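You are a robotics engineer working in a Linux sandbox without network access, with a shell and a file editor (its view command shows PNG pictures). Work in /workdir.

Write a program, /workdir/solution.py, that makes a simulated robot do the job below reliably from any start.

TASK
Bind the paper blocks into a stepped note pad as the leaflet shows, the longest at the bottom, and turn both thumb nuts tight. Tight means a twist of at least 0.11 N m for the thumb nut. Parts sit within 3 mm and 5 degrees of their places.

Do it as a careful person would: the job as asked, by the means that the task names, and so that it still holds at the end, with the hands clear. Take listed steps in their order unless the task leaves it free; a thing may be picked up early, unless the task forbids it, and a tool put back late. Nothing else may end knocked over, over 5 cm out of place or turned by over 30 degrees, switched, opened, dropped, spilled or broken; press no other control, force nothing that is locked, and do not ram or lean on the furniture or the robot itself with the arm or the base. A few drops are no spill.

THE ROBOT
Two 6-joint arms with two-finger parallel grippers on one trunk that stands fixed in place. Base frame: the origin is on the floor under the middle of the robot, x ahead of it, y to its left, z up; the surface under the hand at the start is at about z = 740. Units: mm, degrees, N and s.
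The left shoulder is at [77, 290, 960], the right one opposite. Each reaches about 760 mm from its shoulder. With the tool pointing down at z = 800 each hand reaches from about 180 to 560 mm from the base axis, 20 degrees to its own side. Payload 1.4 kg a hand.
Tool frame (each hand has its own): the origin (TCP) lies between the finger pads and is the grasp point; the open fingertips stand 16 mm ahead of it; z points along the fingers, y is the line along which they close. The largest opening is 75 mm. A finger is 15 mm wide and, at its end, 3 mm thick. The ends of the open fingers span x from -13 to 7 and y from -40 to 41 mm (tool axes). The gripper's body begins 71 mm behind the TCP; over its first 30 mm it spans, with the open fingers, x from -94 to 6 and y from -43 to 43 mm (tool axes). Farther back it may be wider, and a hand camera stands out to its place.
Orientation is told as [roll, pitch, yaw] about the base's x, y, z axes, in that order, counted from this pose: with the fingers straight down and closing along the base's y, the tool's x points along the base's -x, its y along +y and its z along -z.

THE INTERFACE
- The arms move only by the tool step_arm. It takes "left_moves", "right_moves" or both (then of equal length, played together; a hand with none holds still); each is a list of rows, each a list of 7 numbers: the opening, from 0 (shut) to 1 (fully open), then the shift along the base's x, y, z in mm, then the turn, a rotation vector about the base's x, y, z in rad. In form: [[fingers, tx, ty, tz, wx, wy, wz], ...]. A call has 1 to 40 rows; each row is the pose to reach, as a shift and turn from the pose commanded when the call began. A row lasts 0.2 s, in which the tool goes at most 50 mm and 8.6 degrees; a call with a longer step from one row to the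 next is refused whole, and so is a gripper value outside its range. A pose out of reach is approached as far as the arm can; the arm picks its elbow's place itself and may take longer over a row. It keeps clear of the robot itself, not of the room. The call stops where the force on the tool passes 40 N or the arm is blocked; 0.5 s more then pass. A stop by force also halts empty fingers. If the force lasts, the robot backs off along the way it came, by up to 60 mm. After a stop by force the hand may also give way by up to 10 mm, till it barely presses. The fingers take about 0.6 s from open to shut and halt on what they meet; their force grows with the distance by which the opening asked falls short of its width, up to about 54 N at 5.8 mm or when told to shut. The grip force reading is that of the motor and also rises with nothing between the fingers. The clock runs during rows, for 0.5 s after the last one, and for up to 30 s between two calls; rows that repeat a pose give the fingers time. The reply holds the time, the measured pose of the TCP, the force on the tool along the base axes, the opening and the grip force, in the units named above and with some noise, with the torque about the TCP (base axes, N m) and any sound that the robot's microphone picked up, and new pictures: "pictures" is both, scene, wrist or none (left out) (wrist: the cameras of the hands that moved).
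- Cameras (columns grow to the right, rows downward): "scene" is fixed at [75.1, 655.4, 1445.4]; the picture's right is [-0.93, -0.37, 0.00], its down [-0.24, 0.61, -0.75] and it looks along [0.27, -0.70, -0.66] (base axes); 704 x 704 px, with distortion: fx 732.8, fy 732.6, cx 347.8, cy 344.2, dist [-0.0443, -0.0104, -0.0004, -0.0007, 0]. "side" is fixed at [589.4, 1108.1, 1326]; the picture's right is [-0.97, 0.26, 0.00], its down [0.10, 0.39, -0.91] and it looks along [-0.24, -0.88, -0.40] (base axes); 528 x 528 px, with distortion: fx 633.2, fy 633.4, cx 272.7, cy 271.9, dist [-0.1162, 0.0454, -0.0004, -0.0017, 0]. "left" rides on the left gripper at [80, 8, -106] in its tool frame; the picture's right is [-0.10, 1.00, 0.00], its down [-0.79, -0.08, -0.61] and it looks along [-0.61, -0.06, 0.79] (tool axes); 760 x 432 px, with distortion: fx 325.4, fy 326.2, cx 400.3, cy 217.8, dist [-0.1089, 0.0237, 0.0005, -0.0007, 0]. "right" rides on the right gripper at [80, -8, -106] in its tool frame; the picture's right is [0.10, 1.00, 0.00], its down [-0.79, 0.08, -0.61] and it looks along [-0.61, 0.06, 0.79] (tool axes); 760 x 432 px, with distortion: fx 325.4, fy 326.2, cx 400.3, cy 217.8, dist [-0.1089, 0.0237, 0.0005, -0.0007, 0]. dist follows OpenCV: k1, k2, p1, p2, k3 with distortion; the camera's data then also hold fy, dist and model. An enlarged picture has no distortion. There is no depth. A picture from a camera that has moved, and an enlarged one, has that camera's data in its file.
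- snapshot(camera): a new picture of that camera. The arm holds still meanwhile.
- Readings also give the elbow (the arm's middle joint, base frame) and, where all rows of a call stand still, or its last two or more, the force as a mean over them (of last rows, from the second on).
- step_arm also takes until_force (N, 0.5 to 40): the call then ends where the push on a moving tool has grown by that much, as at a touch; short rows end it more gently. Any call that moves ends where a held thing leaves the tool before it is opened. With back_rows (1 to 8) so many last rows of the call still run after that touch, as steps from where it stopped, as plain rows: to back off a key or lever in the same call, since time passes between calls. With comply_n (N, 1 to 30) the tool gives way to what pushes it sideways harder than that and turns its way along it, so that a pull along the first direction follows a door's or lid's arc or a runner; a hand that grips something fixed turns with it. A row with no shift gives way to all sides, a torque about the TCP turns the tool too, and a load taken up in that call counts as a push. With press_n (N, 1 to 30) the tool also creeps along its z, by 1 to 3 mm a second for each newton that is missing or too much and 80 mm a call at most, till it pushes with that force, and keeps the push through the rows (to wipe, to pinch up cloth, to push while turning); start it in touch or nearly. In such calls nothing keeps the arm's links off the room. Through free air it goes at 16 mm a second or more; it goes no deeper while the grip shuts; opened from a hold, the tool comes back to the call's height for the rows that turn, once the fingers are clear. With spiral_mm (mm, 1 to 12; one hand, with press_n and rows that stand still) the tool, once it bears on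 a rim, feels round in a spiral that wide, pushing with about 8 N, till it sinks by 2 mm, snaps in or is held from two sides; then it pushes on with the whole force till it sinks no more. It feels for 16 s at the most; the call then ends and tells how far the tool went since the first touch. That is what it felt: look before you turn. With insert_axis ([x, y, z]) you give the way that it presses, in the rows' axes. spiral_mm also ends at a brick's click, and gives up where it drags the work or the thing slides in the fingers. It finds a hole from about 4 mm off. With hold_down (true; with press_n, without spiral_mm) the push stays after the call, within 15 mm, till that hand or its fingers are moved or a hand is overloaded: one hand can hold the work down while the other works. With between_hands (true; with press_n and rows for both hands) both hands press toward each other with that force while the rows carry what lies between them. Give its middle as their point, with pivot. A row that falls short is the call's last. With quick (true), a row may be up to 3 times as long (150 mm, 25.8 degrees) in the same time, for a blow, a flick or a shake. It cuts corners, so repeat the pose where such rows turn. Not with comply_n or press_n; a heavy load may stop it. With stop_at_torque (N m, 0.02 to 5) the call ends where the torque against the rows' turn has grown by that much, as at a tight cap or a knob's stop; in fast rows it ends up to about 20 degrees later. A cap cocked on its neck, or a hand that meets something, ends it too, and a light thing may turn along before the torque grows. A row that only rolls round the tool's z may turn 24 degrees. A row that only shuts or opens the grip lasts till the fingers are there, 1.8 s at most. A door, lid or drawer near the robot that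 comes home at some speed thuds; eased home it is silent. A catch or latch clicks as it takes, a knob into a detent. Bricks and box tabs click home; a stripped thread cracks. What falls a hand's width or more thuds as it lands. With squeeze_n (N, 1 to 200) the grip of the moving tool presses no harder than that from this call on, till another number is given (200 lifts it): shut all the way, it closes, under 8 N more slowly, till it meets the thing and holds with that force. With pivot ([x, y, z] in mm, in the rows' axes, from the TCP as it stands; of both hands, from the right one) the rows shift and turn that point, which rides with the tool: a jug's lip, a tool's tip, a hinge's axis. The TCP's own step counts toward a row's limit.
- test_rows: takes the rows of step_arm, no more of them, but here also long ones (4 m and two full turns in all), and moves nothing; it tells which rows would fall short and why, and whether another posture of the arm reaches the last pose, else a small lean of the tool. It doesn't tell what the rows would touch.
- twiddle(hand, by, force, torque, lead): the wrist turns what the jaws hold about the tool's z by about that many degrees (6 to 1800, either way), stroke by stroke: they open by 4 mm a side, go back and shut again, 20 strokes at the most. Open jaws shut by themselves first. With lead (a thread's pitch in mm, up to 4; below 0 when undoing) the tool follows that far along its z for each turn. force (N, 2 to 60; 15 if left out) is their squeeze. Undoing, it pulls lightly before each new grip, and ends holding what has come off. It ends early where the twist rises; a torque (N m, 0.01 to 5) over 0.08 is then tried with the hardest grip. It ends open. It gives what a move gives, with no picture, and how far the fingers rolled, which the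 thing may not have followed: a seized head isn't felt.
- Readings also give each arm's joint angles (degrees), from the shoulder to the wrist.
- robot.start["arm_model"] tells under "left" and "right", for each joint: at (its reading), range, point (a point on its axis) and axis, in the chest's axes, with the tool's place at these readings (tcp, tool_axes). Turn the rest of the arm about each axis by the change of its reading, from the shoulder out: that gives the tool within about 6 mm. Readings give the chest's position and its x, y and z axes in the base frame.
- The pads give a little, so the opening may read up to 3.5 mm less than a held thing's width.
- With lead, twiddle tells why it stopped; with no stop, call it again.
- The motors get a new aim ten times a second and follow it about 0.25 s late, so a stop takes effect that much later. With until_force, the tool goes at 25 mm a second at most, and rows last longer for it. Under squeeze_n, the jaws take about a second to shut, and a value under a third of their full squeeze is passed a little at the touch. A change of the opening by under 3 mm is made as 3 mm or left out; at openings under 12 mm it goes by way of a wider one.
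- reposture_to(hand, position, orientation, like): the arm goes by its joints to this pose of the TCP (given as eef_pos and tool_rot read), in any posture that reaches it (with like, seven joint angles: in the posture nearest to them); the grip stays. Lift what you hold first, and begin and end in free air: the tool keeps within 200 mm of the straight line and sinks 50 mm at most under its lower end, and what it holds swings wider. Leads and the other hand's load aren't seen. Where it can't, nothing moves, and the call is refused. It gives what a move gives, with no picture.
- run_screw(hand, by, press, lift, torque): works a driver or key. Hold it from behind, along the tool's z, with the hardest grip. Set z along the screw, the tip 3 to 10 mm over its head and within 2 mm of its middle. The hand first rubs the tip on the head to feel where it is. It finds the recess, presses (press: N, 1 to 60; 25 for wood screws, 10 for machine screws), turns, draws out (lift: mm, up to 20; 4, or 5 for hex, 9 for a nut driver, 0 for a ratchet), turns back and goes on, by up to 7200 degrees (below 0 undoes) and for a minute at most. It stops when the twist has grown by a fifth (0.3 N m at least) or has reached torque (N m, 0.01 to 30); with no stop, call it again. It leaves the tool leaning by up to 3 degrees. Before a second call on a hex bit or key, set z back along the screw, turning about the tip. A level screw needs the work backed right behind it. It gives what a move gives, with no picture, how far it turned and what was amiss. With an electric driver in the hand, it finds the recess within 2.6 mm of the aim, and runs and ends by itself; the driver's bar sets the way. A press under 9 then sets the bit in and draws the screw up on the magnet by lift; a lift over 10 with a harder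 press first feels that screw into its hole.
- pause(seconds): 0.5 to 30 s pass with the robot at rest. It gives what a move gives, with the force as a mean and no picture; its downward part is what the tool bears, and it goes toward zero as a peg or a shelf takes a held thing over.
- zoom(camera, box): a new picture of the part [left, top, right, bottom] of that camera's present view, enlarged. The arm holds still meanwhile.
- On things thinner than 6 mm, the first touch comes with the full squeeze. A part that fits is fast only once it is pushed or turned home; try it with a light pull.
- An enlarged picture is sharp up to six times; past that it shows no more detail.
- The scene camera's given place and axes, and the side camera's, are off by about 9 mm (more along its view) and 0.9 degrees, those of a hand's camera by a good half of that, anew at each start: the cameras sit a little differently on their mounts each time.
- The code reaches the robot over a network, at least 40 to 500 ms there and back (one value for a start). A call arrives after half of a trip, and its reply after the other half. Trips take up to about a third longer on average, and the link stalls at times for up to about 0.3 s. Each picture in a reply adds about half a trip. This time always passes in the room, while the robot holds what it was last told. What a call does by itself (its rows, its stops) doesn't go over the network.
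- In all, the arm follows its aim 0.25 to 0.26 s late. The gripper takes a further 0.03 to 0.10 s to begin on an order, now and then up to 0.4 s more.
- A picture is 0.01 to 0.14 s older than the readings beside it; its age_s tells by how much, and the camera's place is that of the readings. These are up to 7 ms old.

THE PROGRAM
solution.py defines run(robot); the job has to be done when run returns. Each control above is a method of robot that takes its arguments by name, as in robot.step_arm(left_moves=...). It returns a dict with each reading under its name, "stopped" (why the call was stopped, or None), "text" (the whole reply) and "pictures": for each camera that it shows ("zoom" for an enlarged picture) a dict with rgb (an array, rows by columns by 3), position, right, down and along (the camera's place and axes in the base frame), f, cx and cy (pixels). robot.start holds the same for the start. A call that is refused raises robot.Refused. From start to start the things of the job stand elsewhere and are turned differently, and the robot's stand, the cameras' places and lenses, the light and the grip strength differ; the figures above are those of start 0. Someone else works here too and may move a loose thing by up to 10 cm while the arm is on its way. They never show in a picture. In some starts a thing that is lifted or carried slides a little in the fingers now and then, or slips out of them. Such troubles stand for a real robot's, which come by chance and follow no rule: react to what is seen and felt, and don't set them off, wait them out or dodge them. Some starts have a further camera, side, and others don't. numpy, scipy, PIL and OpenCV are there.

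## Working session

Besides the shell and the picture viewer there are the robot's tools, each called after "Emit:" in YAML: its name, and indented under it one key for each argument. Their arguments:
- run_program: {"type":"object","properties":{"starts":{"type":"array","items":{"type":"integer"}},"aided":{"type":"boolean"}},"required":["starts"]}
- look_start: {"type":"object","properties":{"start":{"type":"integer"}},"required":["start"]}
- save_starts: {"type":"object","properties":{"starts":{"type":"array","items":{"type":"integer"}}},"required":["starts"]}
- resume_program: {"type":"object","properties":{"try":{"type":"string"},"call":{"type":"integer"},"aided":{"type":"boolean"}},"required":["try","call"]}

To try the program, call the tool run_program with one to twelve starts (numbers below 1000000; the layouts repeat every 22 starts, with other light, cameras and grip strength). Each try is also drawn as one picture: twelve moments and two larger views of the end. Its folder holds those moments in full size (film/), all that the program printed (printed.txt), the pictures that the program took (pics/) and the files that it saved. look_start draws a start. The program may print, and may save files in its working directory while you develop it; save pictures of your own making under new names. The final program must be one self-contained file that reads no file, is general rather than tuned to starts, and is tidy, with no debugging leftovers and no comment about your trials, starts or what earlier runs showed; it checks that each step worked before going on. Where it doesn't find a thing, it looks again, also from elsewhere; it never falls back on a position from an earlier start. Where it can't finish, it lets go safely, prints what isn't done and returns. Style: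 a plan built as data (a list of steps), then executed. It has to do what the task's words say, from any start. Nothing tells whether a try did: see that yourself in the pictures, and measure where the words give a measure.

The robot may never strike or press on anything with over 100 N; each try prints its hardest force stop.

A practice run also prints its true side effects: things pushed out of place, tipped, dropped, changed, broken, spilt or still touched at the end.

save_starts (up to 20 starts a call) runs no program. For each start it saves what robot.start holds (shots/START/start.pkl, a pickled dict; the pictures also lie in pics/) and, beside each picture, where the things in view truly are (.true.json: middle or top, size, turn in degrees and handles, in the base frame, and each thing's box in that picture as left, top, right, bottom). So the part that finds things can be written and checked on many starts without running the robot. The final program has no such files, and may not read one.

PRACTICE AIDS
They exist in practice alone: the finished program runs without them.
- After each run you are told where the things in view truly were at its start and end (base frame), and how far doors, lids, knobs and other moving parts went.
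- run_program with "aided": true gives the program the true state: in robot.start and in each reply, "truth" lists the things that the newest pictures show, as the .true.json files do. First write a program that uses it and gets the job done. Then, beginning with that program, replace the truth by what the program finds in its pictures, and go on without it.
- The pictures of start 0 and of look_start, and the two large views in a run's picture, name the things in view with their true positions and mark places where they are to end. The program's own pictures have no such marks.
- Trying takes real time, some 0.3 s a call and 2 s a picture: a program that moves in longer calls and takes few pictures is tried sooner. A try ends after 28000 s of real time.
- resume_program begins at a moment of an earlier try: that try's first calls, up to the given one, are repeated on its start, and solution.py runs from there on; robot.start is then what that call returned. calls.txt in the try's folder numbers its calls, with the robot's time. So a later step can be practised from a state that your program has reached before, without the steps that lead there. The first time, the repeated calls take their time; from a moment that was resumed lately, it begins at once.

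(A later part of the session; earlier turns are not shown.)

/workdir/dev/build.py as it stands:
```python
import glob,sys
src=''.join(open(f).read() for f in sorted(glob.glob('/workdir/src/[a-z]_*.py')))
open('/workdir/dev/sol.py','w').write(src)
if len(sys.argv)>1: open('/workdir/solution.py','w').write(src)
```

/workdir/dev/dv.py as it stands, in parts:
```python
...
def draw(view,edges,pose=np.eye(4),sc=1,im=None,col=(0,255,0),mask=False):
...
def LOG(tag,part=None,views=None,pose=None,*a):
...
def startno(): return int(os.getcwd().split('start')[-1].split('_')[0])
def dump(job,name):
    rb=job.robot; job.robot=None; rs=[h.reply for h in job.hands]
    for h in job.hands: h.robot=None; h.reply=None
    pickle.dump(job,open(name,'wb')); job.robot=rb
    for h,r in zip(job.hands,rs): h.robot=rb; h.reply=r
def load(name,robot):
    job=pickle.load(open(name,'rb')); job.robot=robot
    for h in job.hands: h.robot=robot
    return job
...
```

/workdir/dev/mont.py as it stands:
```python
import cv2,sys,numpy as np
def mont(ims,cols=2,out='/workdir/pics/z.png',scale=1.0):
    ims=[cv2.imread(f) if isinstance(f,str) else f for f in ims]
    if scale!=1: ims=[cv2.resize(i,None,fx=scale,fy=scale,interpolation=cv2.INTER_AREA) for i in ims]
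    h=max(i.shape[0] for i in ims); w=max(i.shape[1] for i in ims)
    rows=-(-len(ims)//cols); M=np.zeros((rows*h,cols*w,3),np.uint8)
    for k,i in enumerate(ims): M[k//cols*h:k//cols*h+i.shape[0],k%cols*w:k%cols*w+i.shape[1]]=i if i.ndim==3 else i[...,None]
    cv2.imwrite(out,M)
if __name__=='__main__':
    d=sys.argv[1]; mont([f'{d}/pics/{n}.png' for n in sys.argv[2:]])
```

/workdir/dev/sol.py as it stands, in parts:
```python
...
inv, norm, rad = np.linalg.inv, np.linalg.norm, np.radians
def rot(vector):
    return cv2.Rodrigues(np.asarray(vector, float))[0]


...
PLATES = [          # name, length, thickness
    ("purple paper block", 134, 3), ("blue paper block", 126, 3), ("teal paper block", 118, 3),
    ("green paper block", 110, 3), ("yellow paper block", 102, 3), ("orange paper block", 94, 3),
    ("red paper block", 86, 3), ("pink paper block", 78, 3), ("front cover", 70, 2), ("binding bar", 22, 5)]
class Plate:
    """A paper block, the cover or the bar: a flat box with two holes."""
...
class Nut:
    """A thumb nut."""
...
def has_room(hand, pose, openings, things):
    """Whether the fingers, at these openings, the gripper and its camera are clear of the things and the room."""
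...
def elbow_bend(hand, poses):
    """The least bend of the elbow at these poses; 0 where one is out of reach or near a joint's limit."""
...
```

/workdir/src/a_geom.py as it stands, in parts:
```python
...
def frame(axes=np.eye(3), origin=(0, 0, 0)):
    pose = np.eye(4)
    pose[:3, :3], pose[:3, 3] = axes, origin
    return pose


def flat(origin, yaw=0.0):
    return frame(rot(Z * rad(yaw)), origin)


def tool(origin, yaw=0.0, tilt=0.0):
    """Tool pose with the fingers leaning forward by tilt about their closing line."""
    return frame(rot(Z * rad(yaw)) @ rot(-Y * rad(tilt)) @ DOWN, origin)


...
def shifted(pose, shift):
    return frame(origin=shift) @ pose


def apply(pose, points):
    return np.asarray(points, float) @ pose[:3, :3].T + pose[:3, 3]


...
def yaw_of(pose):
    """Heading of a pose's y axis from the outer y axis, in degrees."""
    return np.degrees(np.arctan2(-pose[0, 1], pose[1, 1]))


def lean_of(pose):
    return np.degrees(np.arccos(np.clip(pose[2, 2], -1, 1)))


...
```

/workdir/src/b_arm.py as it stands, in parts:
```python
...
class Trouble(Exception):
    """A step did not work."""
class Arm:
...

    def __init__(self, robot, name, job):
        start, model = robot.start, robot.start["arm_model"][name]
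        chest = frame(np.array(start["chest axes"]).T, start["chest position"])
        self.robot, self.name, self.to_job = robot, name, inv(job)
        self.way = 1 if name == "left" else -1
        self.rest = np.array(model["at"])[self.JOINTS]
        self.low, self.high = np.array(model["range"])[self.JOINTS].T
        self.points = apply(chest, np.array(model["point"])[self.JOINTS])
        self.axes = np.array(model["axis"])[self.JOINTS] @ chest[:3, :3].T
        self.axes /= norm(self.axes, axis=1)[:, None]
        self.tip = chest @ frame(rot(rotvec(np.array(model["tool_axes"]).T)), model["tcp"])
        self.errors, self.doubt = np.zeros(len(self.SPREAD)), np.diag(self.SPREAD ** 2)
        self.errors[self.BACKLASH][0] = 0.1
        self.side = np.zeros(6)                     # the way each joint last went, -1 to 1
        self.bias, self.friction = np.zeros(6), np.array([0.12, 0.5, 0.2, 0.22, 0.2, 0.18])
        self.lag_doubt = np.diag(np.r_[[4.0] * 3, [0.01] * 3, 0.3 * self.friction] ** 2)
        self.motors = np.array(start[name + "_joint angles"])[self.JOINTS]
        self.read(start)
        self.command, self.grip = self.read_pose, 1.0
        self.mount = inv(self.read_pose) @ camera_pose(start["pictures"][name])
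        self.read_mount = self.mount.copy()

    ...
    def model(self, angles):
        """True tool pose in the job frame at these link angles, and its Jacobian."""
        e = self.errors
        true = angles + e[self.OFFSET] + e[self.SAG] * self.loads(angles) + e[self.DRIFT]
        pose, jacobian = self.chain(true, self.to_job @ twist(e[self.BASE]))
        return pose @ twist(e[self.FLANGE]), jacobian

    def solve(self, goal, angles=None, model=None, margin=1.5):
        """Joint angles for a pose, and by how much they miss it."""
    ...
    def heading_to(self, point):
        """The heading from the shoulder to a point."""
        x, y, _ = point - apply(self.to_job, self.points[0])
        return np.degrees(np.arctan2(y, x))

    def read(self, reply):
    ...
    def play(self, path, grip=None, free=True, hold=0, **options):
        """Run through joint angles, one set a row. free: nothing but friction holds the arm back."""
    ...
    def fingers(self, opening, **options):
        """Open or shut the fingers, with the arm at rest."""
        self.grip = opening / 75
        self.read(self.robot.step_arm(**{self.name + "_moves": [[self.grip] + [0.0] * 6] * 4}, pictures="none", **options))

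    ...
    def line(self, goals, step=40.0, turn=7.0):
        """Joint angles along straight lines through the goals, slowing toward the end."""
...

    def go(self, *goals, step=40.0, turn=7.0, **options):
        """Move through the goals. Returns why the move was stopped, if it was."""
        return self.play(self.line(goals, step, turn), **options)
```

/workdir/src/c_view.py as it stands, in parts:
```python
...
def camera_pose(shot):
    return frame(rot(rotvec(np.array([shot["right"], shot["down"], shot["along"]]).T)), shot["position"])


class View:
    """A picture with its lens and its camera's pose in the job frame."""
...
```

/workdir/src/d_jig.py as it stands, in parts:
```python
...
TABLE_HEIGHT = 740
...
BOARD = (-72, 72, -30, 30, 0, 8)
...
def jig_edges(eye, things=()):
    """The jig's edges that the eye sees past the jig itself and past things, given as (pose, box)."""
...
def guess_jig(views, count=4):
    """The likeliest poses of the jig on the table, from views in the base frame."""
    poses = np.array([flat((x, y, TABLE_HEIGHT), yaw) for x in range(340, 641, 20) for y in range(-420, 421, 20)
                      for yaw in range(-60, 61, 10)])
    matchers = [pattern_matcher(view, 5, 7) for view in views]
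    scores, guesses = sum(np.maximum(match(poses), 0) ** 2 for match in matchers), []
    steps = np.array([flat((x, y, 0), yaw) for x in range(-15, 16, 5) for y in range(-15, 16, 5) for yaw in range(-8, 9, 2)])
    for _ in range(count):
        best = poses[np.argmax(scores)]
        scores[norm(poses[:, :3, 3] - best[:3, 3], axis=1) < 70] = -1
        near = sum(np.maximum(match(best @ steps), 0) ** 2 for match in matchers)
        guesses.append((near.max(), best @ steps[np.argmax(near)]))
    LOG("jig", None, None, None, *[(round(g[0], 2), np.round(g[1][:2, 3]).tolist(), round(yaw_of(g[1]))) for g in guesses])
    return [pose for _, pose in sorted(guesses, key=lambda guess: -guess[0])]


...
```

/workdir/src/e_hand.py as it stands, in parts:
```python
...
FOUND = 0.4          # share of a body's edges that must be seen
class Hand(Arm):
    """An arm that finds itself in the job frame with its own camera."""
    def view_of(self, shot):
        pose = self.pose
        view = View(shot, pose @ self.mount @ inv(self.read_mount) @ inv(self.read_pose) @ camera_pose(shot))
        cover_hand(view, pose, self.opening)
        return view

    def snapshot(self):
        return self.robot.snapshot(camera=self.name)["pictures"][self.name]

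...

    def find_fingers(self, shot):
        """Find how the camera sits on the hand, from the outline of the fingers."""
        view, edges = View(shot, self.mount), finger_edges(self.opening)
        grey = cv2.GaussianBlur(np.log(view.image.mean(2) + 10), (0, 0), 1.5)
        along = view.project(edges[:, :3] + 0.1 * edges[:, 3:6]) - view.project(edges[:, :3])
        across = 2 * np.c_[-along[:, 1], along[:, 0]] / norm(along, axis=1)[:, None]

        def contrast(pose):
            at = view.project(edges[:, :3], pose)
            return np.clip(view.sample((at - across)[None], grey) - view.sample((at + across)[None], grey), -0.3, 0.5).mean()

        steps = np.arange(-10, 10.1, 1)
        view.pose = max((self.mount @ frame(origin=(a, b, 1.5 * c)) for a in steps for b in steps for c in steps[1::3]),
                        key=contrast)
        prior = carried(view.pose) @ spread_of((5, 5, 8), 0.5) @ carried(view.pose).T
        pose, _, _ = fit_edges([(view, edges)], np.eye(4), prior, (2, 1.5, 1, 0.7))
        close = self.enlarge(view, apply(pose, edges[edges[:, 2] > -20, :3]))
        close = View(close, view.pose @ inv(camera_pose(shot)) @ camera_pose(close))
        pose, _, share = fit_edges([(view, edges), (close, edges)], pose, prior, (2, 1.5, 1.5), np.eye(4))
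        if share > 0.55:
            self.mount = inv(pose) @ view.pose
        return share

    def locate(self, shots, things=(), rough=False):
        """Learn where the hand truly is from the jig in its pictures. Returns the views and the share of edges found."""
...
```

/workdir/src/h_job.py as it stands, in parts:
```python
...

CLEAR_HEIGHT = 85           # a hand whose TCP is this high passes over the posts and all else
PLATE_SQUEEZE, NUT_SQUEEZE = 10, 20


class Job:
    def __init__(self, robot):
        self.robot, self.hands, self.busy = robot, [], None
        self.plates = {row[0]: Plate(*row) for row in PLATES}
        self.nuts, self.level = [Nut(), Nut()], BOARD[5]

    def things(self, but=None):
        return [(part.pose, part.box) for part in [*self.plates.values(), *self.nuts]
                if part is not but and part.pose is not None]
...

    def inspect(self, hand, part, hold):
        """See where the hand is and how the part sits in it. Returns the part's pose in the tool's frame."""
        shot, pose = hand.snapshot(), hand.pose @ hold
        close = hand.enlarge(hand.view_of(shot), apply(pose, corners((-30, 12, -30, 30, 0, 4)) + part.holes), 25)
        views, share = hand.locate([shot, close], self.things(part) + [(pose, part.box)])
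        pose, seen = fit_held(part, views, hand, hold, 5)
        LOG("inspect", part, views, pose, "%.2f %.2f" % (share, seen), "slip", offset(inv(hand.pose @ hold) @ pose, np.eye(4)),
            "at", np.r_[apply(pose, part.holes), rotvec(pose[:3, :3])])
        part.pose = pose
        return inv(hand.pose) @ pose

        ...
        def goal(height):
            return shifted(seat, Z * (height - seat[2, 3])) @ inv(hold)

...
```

```bash
cd /workdir; python3 - <<'E'
import re
s=open('src/b_arm.py').read()
s=s.replace('''    def go(self, *goals, step=40.0, turn=7.0, **options):
        """Move through the goals. Returns why the move was stopped, if it was."""
        return self.play(self.line(goals, step, turn), **options)
''','''    def go(self, *goals, step=40.0, turn=7.0, **options):
        """Move through the goals. Returns why the move was stopped, if it was."""
        return self.play(self.line(goals, step, turn), **options)

    def waypoints(self, start, goal):
        """Poses on a straight line that turn the way the joints can."""
        first, last = self.solve(start)[0], self.solve(goal, self.rest)[0]
        count = int(abs(last - first).max() / 40) + 1
        return [frame(self.model(first + part * (last - first))[0][:3, :3], (start + part * (goal - start))[:3, 3])
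                for part in np.arange(1, count) / count]
''')
open('src/b_arm.py','w').write(s)
E
cat > src/g_cell.py <<'E'


# ---------------------------------------------------------------- moving about and looking

CLEAR_HEIGHT = 85           # a hand whose TCP is this high passes over the posts and all else
SURVEY_HEIGHT = 270
SURVEY = [(-125, 150), (15, 150), (15, -150), (-125, -150)]


def viewpoint(hand, spot, height, heading, tilt):
    """Tool pose whose camera, at this height, sees the spot clear of the fingers."""
    sight, pose = rot(Z * rad(heading)) @ (np.tan(rad(tilt + 19)), 0, -1), tool((0, 0, 0), heading, tilt)
    return shifted(pose, spot - sight * (height - spot[2]) - apply(pose, hand.mount[:3, 3]))


class Cell:
    """The two hands, the jig and the parts on it."""

    def __init__(self, robot):
        self.robot, self.busy = robot, None
        self.hands = [Hand(robot, name) for name in ("left", "right")]
        self.plates, self.nuts = [Plate(*row) for row in PLATES], [Nut(), Nut()]

    def things(self, but=None):
        return [(part.pose, part.box) for part in self.plates + self.nuts if part is not but and part.pose is not None]

    def park(self, hand):
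        self.busy = hand
        self.travel(hand, hand.to_job @ tool((250, 20 + 320 * hand.way, 970)))
        self.busy = None

    def travel(self, hand, goal, **options):
        """Go to a pose over the top of everything, with the other hand out of the way."""
        if self.busy not in (None, hand):
            self.park(self.busy)
        self.busy = hand
        start, end = (shifted(pose, Z * max(CLEAR_HEIGHT - pose[2, 3], 0)) for pose in (hand.pose, goal))
        stops = [start][:int(start[2, 3] > hand.pose[2, 3])] + hand.waypoints(start, end) + [end][:int(end[2, 3] > goal[2, 3])]
        stopped = hand.go(*stops, goal, **options)
        if stopped:
            raise Trouble(f"the {hand.name} arm was stopped on its way: {stopped}")

    def viewpoints(self, spot, height, hands, turn=0):
        """The hands and poses from which a spot can be seen, the best first."""
        options = []
        for hand in hands:
            toward = hand.heading_to(spot)
            for heading in (0, toward / 2, toward):
                for tilt in (0, 12, 24, 36):
                    pose = viewpoint(hand, spot, height, heading + turn, tilt)
                    if pose[2, 3] > 65 and has_room(hand, pose, [75], []) and elbow_bend(hand, [pose]) > 45:
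                        options.append((tilt + 0.4 * abs(heading) + 0.3 * abs(toward) + 3 * (hand is not self.busy), hand, pose))
        return [option[1:] for option in sorted(options, key=lambda option: option[0])]

    def look(self, hand, parts_known=True):
        """A picture from where the hand is, placed in the job frame; None if the jig is not made out in it."""
        shot = hand.snapshot()
        for rough in (False, True)[not parts_known:]:
            (view,), share = hand.locate([shot], self.things(), rough)
            LOG("look", None, None, None, hand.name, rough, share)
            if share > FOUND:
                return view
        return None

    def calibrate(self, hand):
        """Let a hand find its fingers and the jig. Returns whether it did."""
        spots = sorted(SURVEY, key=lambda spot: spot[0] - hand.way * spot[1])
        for _, pose in [found for spot in spots for found in self.viewpoints(np.r_[spot, 0], SURVEY_HEIGHT, [hand])[:1]][:2]:
            self.travel(hand, pose, grip=75)
            if hand.find_fingers() and self.look(hand, False):
                return True
        return False

    def find_jig(self):
        """Find the jig and keep the hands that can work on it."""
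        hands, shots = self.hands, self.robot.start["pictures"]
        for hand in hands:
            self.park(hand)
        for attempt in range(2):
            if attempt:
                shots = {name: self.robot.snapshot(camera=name)["pictures"][name] for name in shots}
            for jig in guess_jig([View(shot, camera_pose(shot)) for shot in shots.values()]):
                for hand in hands:
                    hand.to_job = inv(jig)
                self.hands = [hand for hand in hands if self.calibrate(hand)]
                if self.hands:
                    return
        raise Trouble("the binding jig is not to be seen")
E
python3 - <<'E'
import re
s=open('/workdir/src/h_job.py').read()
i=s.index('CLEAR_HEIGHT = 85'); j=s.index('PLATE_SQUEEZE, NUT')
s=s[:i]+s[j:]
i=s.index('class Job:'); j=s.index('    def inspect(')
s=s[:i]+'''class Job(Cell):
    level = BOARD[5]

'''+s[j:]
open('/workdir/src/h_job.py','w').write(s)
s=open('/workdir/src/b_arm.py').read()
s=s.replace("def __init__(self, robot, name, job):","def __init__(self, robot, name):")
s=s.replace("self.robot, self.name, self.to_job = robot, name, inv(job)","self.robot, self.name, self.to_job = robot, name, np.eye(4)")
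open('/workdir/src/b_arm.py','w').write(s)
s=open('/workdir/src/e_hand.py').read()
s=s.replace('''    def find_fingers(self, shot):
        """Find how the camera sits on the hand, from the outline of the fingers."""
        view, edges''','''    def find_fingers(self):
        """Find how the camera sits on the hand, from the outline of the fingers. Returns whether it did."""
        shot = self.snapshot()
        view, edges''')
s=s.replace('''        if share > 0.55:
            self.mount = inv(pose) @ view.pose
        return share
''','''        LOG("fingers", None, None, None, self.name, share)
        if share > 0.55:
            self.mount = inv(pose) @ view.pose
        return share > 0.55
''')
open('/workdir/src/e_hand.py','w').write(s)
s=open('/workdir/src/g_cell.py').read()
s=s.replace('''        hands, shots = self.hands, self.robot.start["pictures"]
        for hand in hands:
            self.park(hand)
        for attempt in range(2):
            if attempt:
                shots = {name: self.robot.snapshot(camera=name)["pictures"][name] for name in shots}
            for jig in guess_jig([View(shot, camera_pose(shot)) for shot in shots.values()]):
                for hand in hands:
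''','''        hands, shots = {hand.name: hand for hand in self.hands}, self.robot.start["pictures"]
        for _ in range(2):
            for hand in hands.values():
                hand.to_job = flat((0, 0, -TABLE_HEIGHT))
            views = [hands[name].view_of(shot) if name in hands else View(shot, shifted(camera_pose(shot), -Z * TABLE_HEIGHT))
                     for name, shot in shots.items()]
            for jig in guess_jig(views):
                for hand in hands.values():
                    self.park(hand)
''').replace('''                    hand.to_job = inv(jig)
                self.hands = [hand for hand in hands if self.calibrate(hand)]
                if self.hands:
                    return
''','''                    hand.to_job = inv(shifted(jig, Z * TABLE_HEIGHT))
                self.hands = [hand for hand in hands.values() if self.calibrate(hand)]
                if self.hands:
                    return
            shots = {name: self.robot.snapshot(camera=name)["pictures"][name] for name in shots}
''')
open('/workdir/src/g_cell.py','w').write(s)
s=open('/workdir/src/d_jig.py').read()
s=s.replace("flat((x, y, TABLE_HEIGHT), yaw) for x in range(340","flat((x, y, 0), yaw) for x in range(340").replace("from views in the base frame.","from views placed above the table's top.")
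open('/workdir/src/d_jig.py','w').write(s)
E
python3 dev/build.py
cat >> dev/dv.py <<'E'
def saveview(v,name):
    pickle.dump(dict(rgb=v.rgb,pose=v.pose,f=v.focal[0],fy=v.focal[1],cx=v.centre[0],cy=v.centre[1],dist=v.dist,free=v.free),open(name,'wb'))
def loadview(name):
    d=pickle.load(open(name,'rb')); v=View(d,d['pose']); v.free=d['free']; return v
E
cat > solution.py <<'E'
import sys; sys.path.insert(0,'/workdir/dev')
from dv import *
def run(robot):
    job=Job(robot); st=startno(); job.find_jig(); LOG('hands',None,None,None,[h.name for h in job.hands])
    for k,spot in list(enumerate(SURVEY))[::-1]:
        o=job.viewpoints(np.r_[spot,0],SURVEY_HEIGHT,job.hands)
        if not o: LOG('noview',None,None,None,k); continue
        h,pose=o[0]; job.travel(h,pose); v=job.look(h); LOG('spot',None,None,None,k,yaw_of(pose),180-lean_of(pose))
        if v: saveview(v,'/workdir/views/%d_%d.pkl'%(st,k))
E
mkdir -p views
```

```text
(no output)
```

Emit:
run_program:
  starts: [3,4]

```text
start 3: the program ran to its end; ended at 35 s after 20 calls; force stops 0; side effects: none; picture: runs/029_start3/film.png
truly, at the start (base frame, mm): purple paper block middle [555.0, -253.0, 755.0], turned -134.0 degrees; blue paper block middle [354.0, -460.0, 755.0], turned -136.0 degrees; teal paper block middle [414.0, -406.0, 755.0], turned -134.0 degrees; green paper block middle [623.0, -203.0, 755.0], turned -136.0 degrees; yellow paper block middle [314.0, -537.0, 755.0], turned -134.0 degrees; orange paper block middle [460.0, -156.0, 755.0], turned -136.0 degrees; red paper block middle [257.0, -364.0, 755.0], turned -134.0 degrees; pink paper block middle [689.0, -156.0, 755.0], turned -135.0 degrees; front cover middle [525.0, -107.0, 755.0], turned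 -134.0 degrees; binding bar middle [357.0, -278.0, 742.0], turned 134.0 degrees; thumb nut middle [389.0, -191.0, 747.0], turned 49.0 degrees; thumb nut middle [294.0, -224.0, 747.0], turned -163.0 degrees; back board middle [462.0, -306.0, 763.0], turned -135.0 degrees; leaflet middle [602.0, -446.0, 873.0], turned -135.0 degrees
truly, at the end (base frame, mm): purple paper block middle [555.0, -253.0, 755.0], turned -134.0 degrees; blue paper block middle [354.0, -460.0, 755.0], turned -136.0 degrees; teal paper block middle [414.0, -406.0, 755.0], turned -134.0 degrees; green paper block middle [623.0, -203.0, 755.0], turned -136.0 degrees; yellow paper block middle [314.0, -537.0, 755.0], turned -134.0 degrees; orange paper block middle [460.0, -156.0, 755.0], turned -136.0 degrees; red paper block middle [257.0, -364.0, 755.0], turned -134.0 degrees; pink paper block middle [689.0, -156.0, 755.0], turned -135.0 degrees; front cover middle [525.0, -107.0, 755.0], turned -134.0 degrees; binding bar middle [357.0, -278.0, 742.0], turned 134.0 degrees; thumb nut middle [389.0, -191.0, 747.0], turned 49.0 degrees; thumb nut middle [294.0, -224.0, 747.0], turned -163.0 degrees; back board middle [462.0, -306.0, 763.0], turned -135.0 degrees; green tape roll middle [711.0, -3.0, 747.0], turned -135.0 degrees; leaflet middle [602.0, -446.0, 873.0], turned -135.0 degrees; blue tape roll middle [718.0, 96.0, 747.0], turned -135.0 degrees

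start 4: the program ran to its end; ended at 31 s after 20 calls; force stops 0; side effects: none; picture: runs/029_start4/film.png
truly, at the start (base frame, mm): purple paper block middle [572.0, 163.0, 755.0], turned -89.0 degrees; blue paper block middle [573.0, -128.0, 755.0], turned -96.0 degrees; teal paper block middle [580.0, -45.0, 755.0], turned -89.0 degrees; green paper block middle [584.0, 246.0, 755.0], turned -91.0 degrees; yellow paper block middle [588.0, -209.0, 755.0], turned -89.0 degrees; orange paper block middle [435.0, 165.0, 755.0], turned -91.0 degrees; red paper block middle [440.0, -139.0, 755.0], turned -92.0 degrees; pink paper block middle [600.0, 328.0, 755.0], turned -91.0 degrees; front cover middle [447.0, 301.0, 755.0], turned -87.0 degrees; binding bar middle [424.0, 107.0, 750.0], turned 107.0 degrees; thumb nut middle [391.0, 23.0, 747.0], turned -63.0 degrees; thumb nut middle [362.0, 70.0, 747.0], turned 60.0 degrees; back board middle [543.0, 60.0, 763.0], turned -90.0 degrees; green tape roll middle [505.0, 450.0, 747.0], turned -90.0 degrees
truly, at the end (base frame, mm): purple paper block middle [572.0, 163.0, 755.0], turned -89.0 degrees; blue paper block middle [573.0, -128.0, 755.0], turned -96.0 degrees; teal paper block middle [580.0, -45.0, 755.0], turned -89.0 degrees; green paper block middle [584.0, 246.0, 755.0], turned -91.0 degrees; yellow paper block middle [588.0, -209.0, 755.0], turned -89.0 degrees; orange paper block middle [435.0, 165.0, 755.0], turned -91.0 degrees; red paper block middle [440.0, -139.0, 755.0], turned -92.0 degrees; pink paper block middle [600.0, 328.0, 755.0], turned -91.0 degrees; front cover middle [447.0, 301.0, 755.0], turned -87.0 degrees; binding bar middle [424.0,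 107.0, 750.0], turned 107.0 degrees; thumb nut middle [391.0, 23.0, 747.0], turned -63.0 degrees; thumb nut middle [362.0, 70.0, 747.0], turned 60.0 degrees; back board middle [543.0, 60.0, 763.0], turned -90.0 degrees; green tape roll middle [505.0, 450.0, 747.0], turned -90.0 degrees; red tape roll middle [602.0, 450.0, 747.0], turned -90.0 degrees; blue tape roll middle [440.0, 525.0, 747.0], turned -90.0 degrees
```

```bash
cd /workdir; cat runs/029_start3/log.txt runs/029_start4/log.txt; cat > dev/v1.py <<'E'
from dv import *
ims=[]
for st in sys.argv[1:]:
    for k in range(4):
        f=f'/workdir/views/{st}_{k}.pkl'
        if os.path.exists(f):
            v=loadview(f); ims.append(draw(v,jig_edges(v.pose[:3,3])))
mont(ims)
E
python3 dev/v1.py 3 4
```

```text
jig   (np.float64(1.14), [463.0, -309.0], -44) (np.float64(0.56), [406.0, 8.0], -44) (np.float64(0.47), [358.0, 258.0], 42) (np.float64(0.41), [596.0, -23.0], 38)
fingers   left 0.79
look   left True 0.56
fingers   right 0.60
look   right True 0.53
hands   ['left', 'right']
look   right False 0.53
spot   3 -0.00 0.00
look   right False 0.45
spot   2 -0.00 0.00
look   left False 0.54
spot   1 -0.00 36.00
look   left False 0.56
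spot   0 -0.00 24.00
jig   (np.float64(1.36), [540.0, 55.0], 0) (np.float64(0.82), [550.0, 430.0], -2) (np.float64(0.47), [540.0, -5.0], 0) (np.float64(0.32), [545.0, 320.0], 0)
fingers   left 0.70
look   left True 0.52
fingers   right 0.66
look   right True 0.57
hands   ['left', 'right']
look   right False 0.57
spot   3 -0.00 0.00
look   right False 0.54
spot   2 -0.00 24.00
look   left False 0.51
spot   1 -0.00 12.00
look   left False 0.54
spot   0 -0.00 0.00
```

View /workdir/pics/z.png

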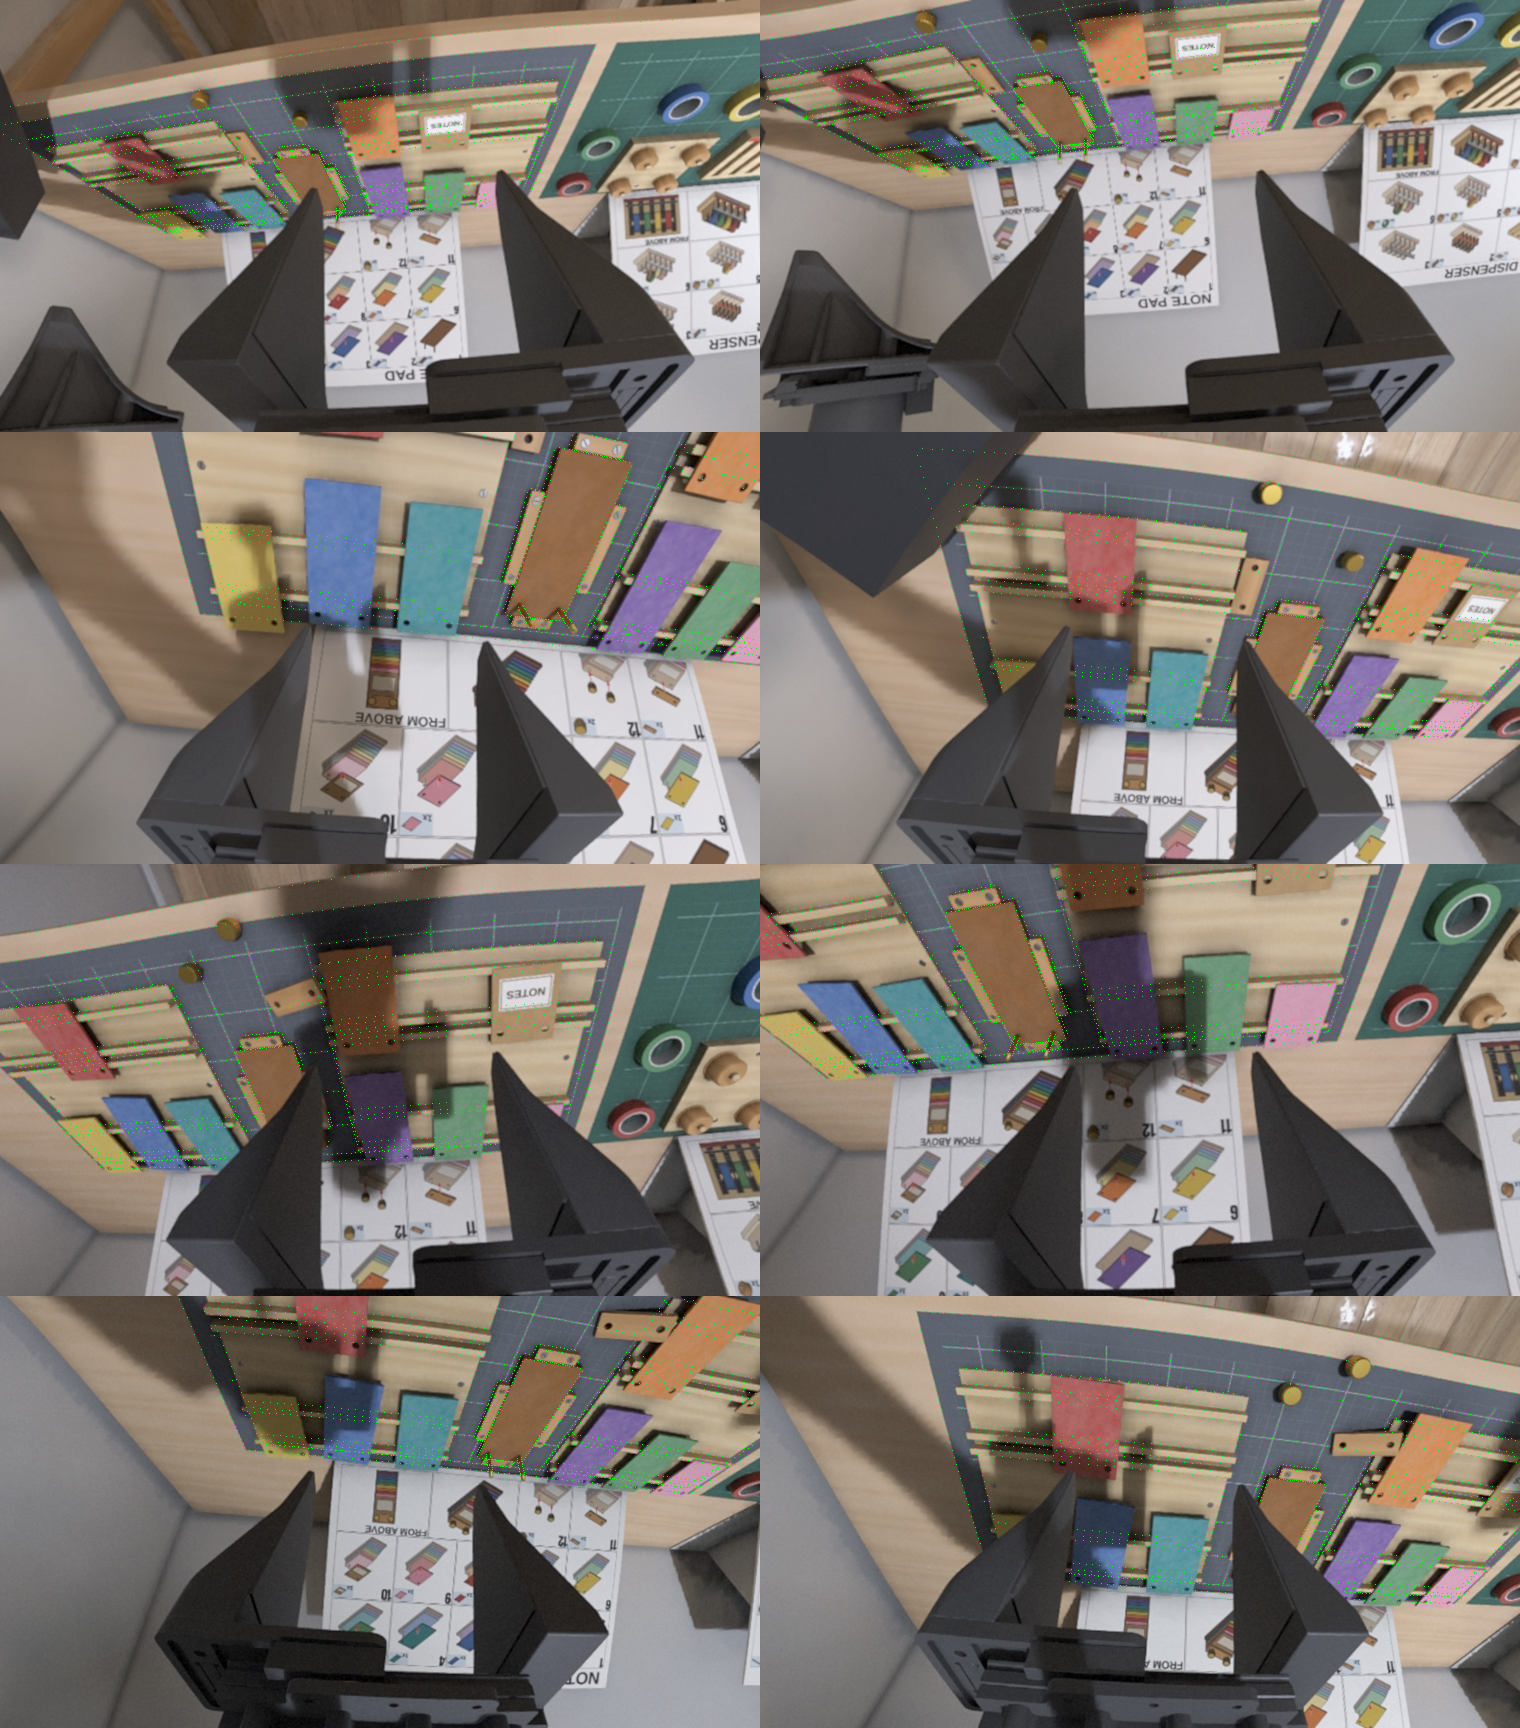

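```bash
cd /workdir; sed -i 's/SURVEY = .*/SURVEY = [(-130, 150), (30, 150), (30, -150), (-130, -150)]/' src/g_cell.py; python3 dev/build.py
```

```text
(no output)
```

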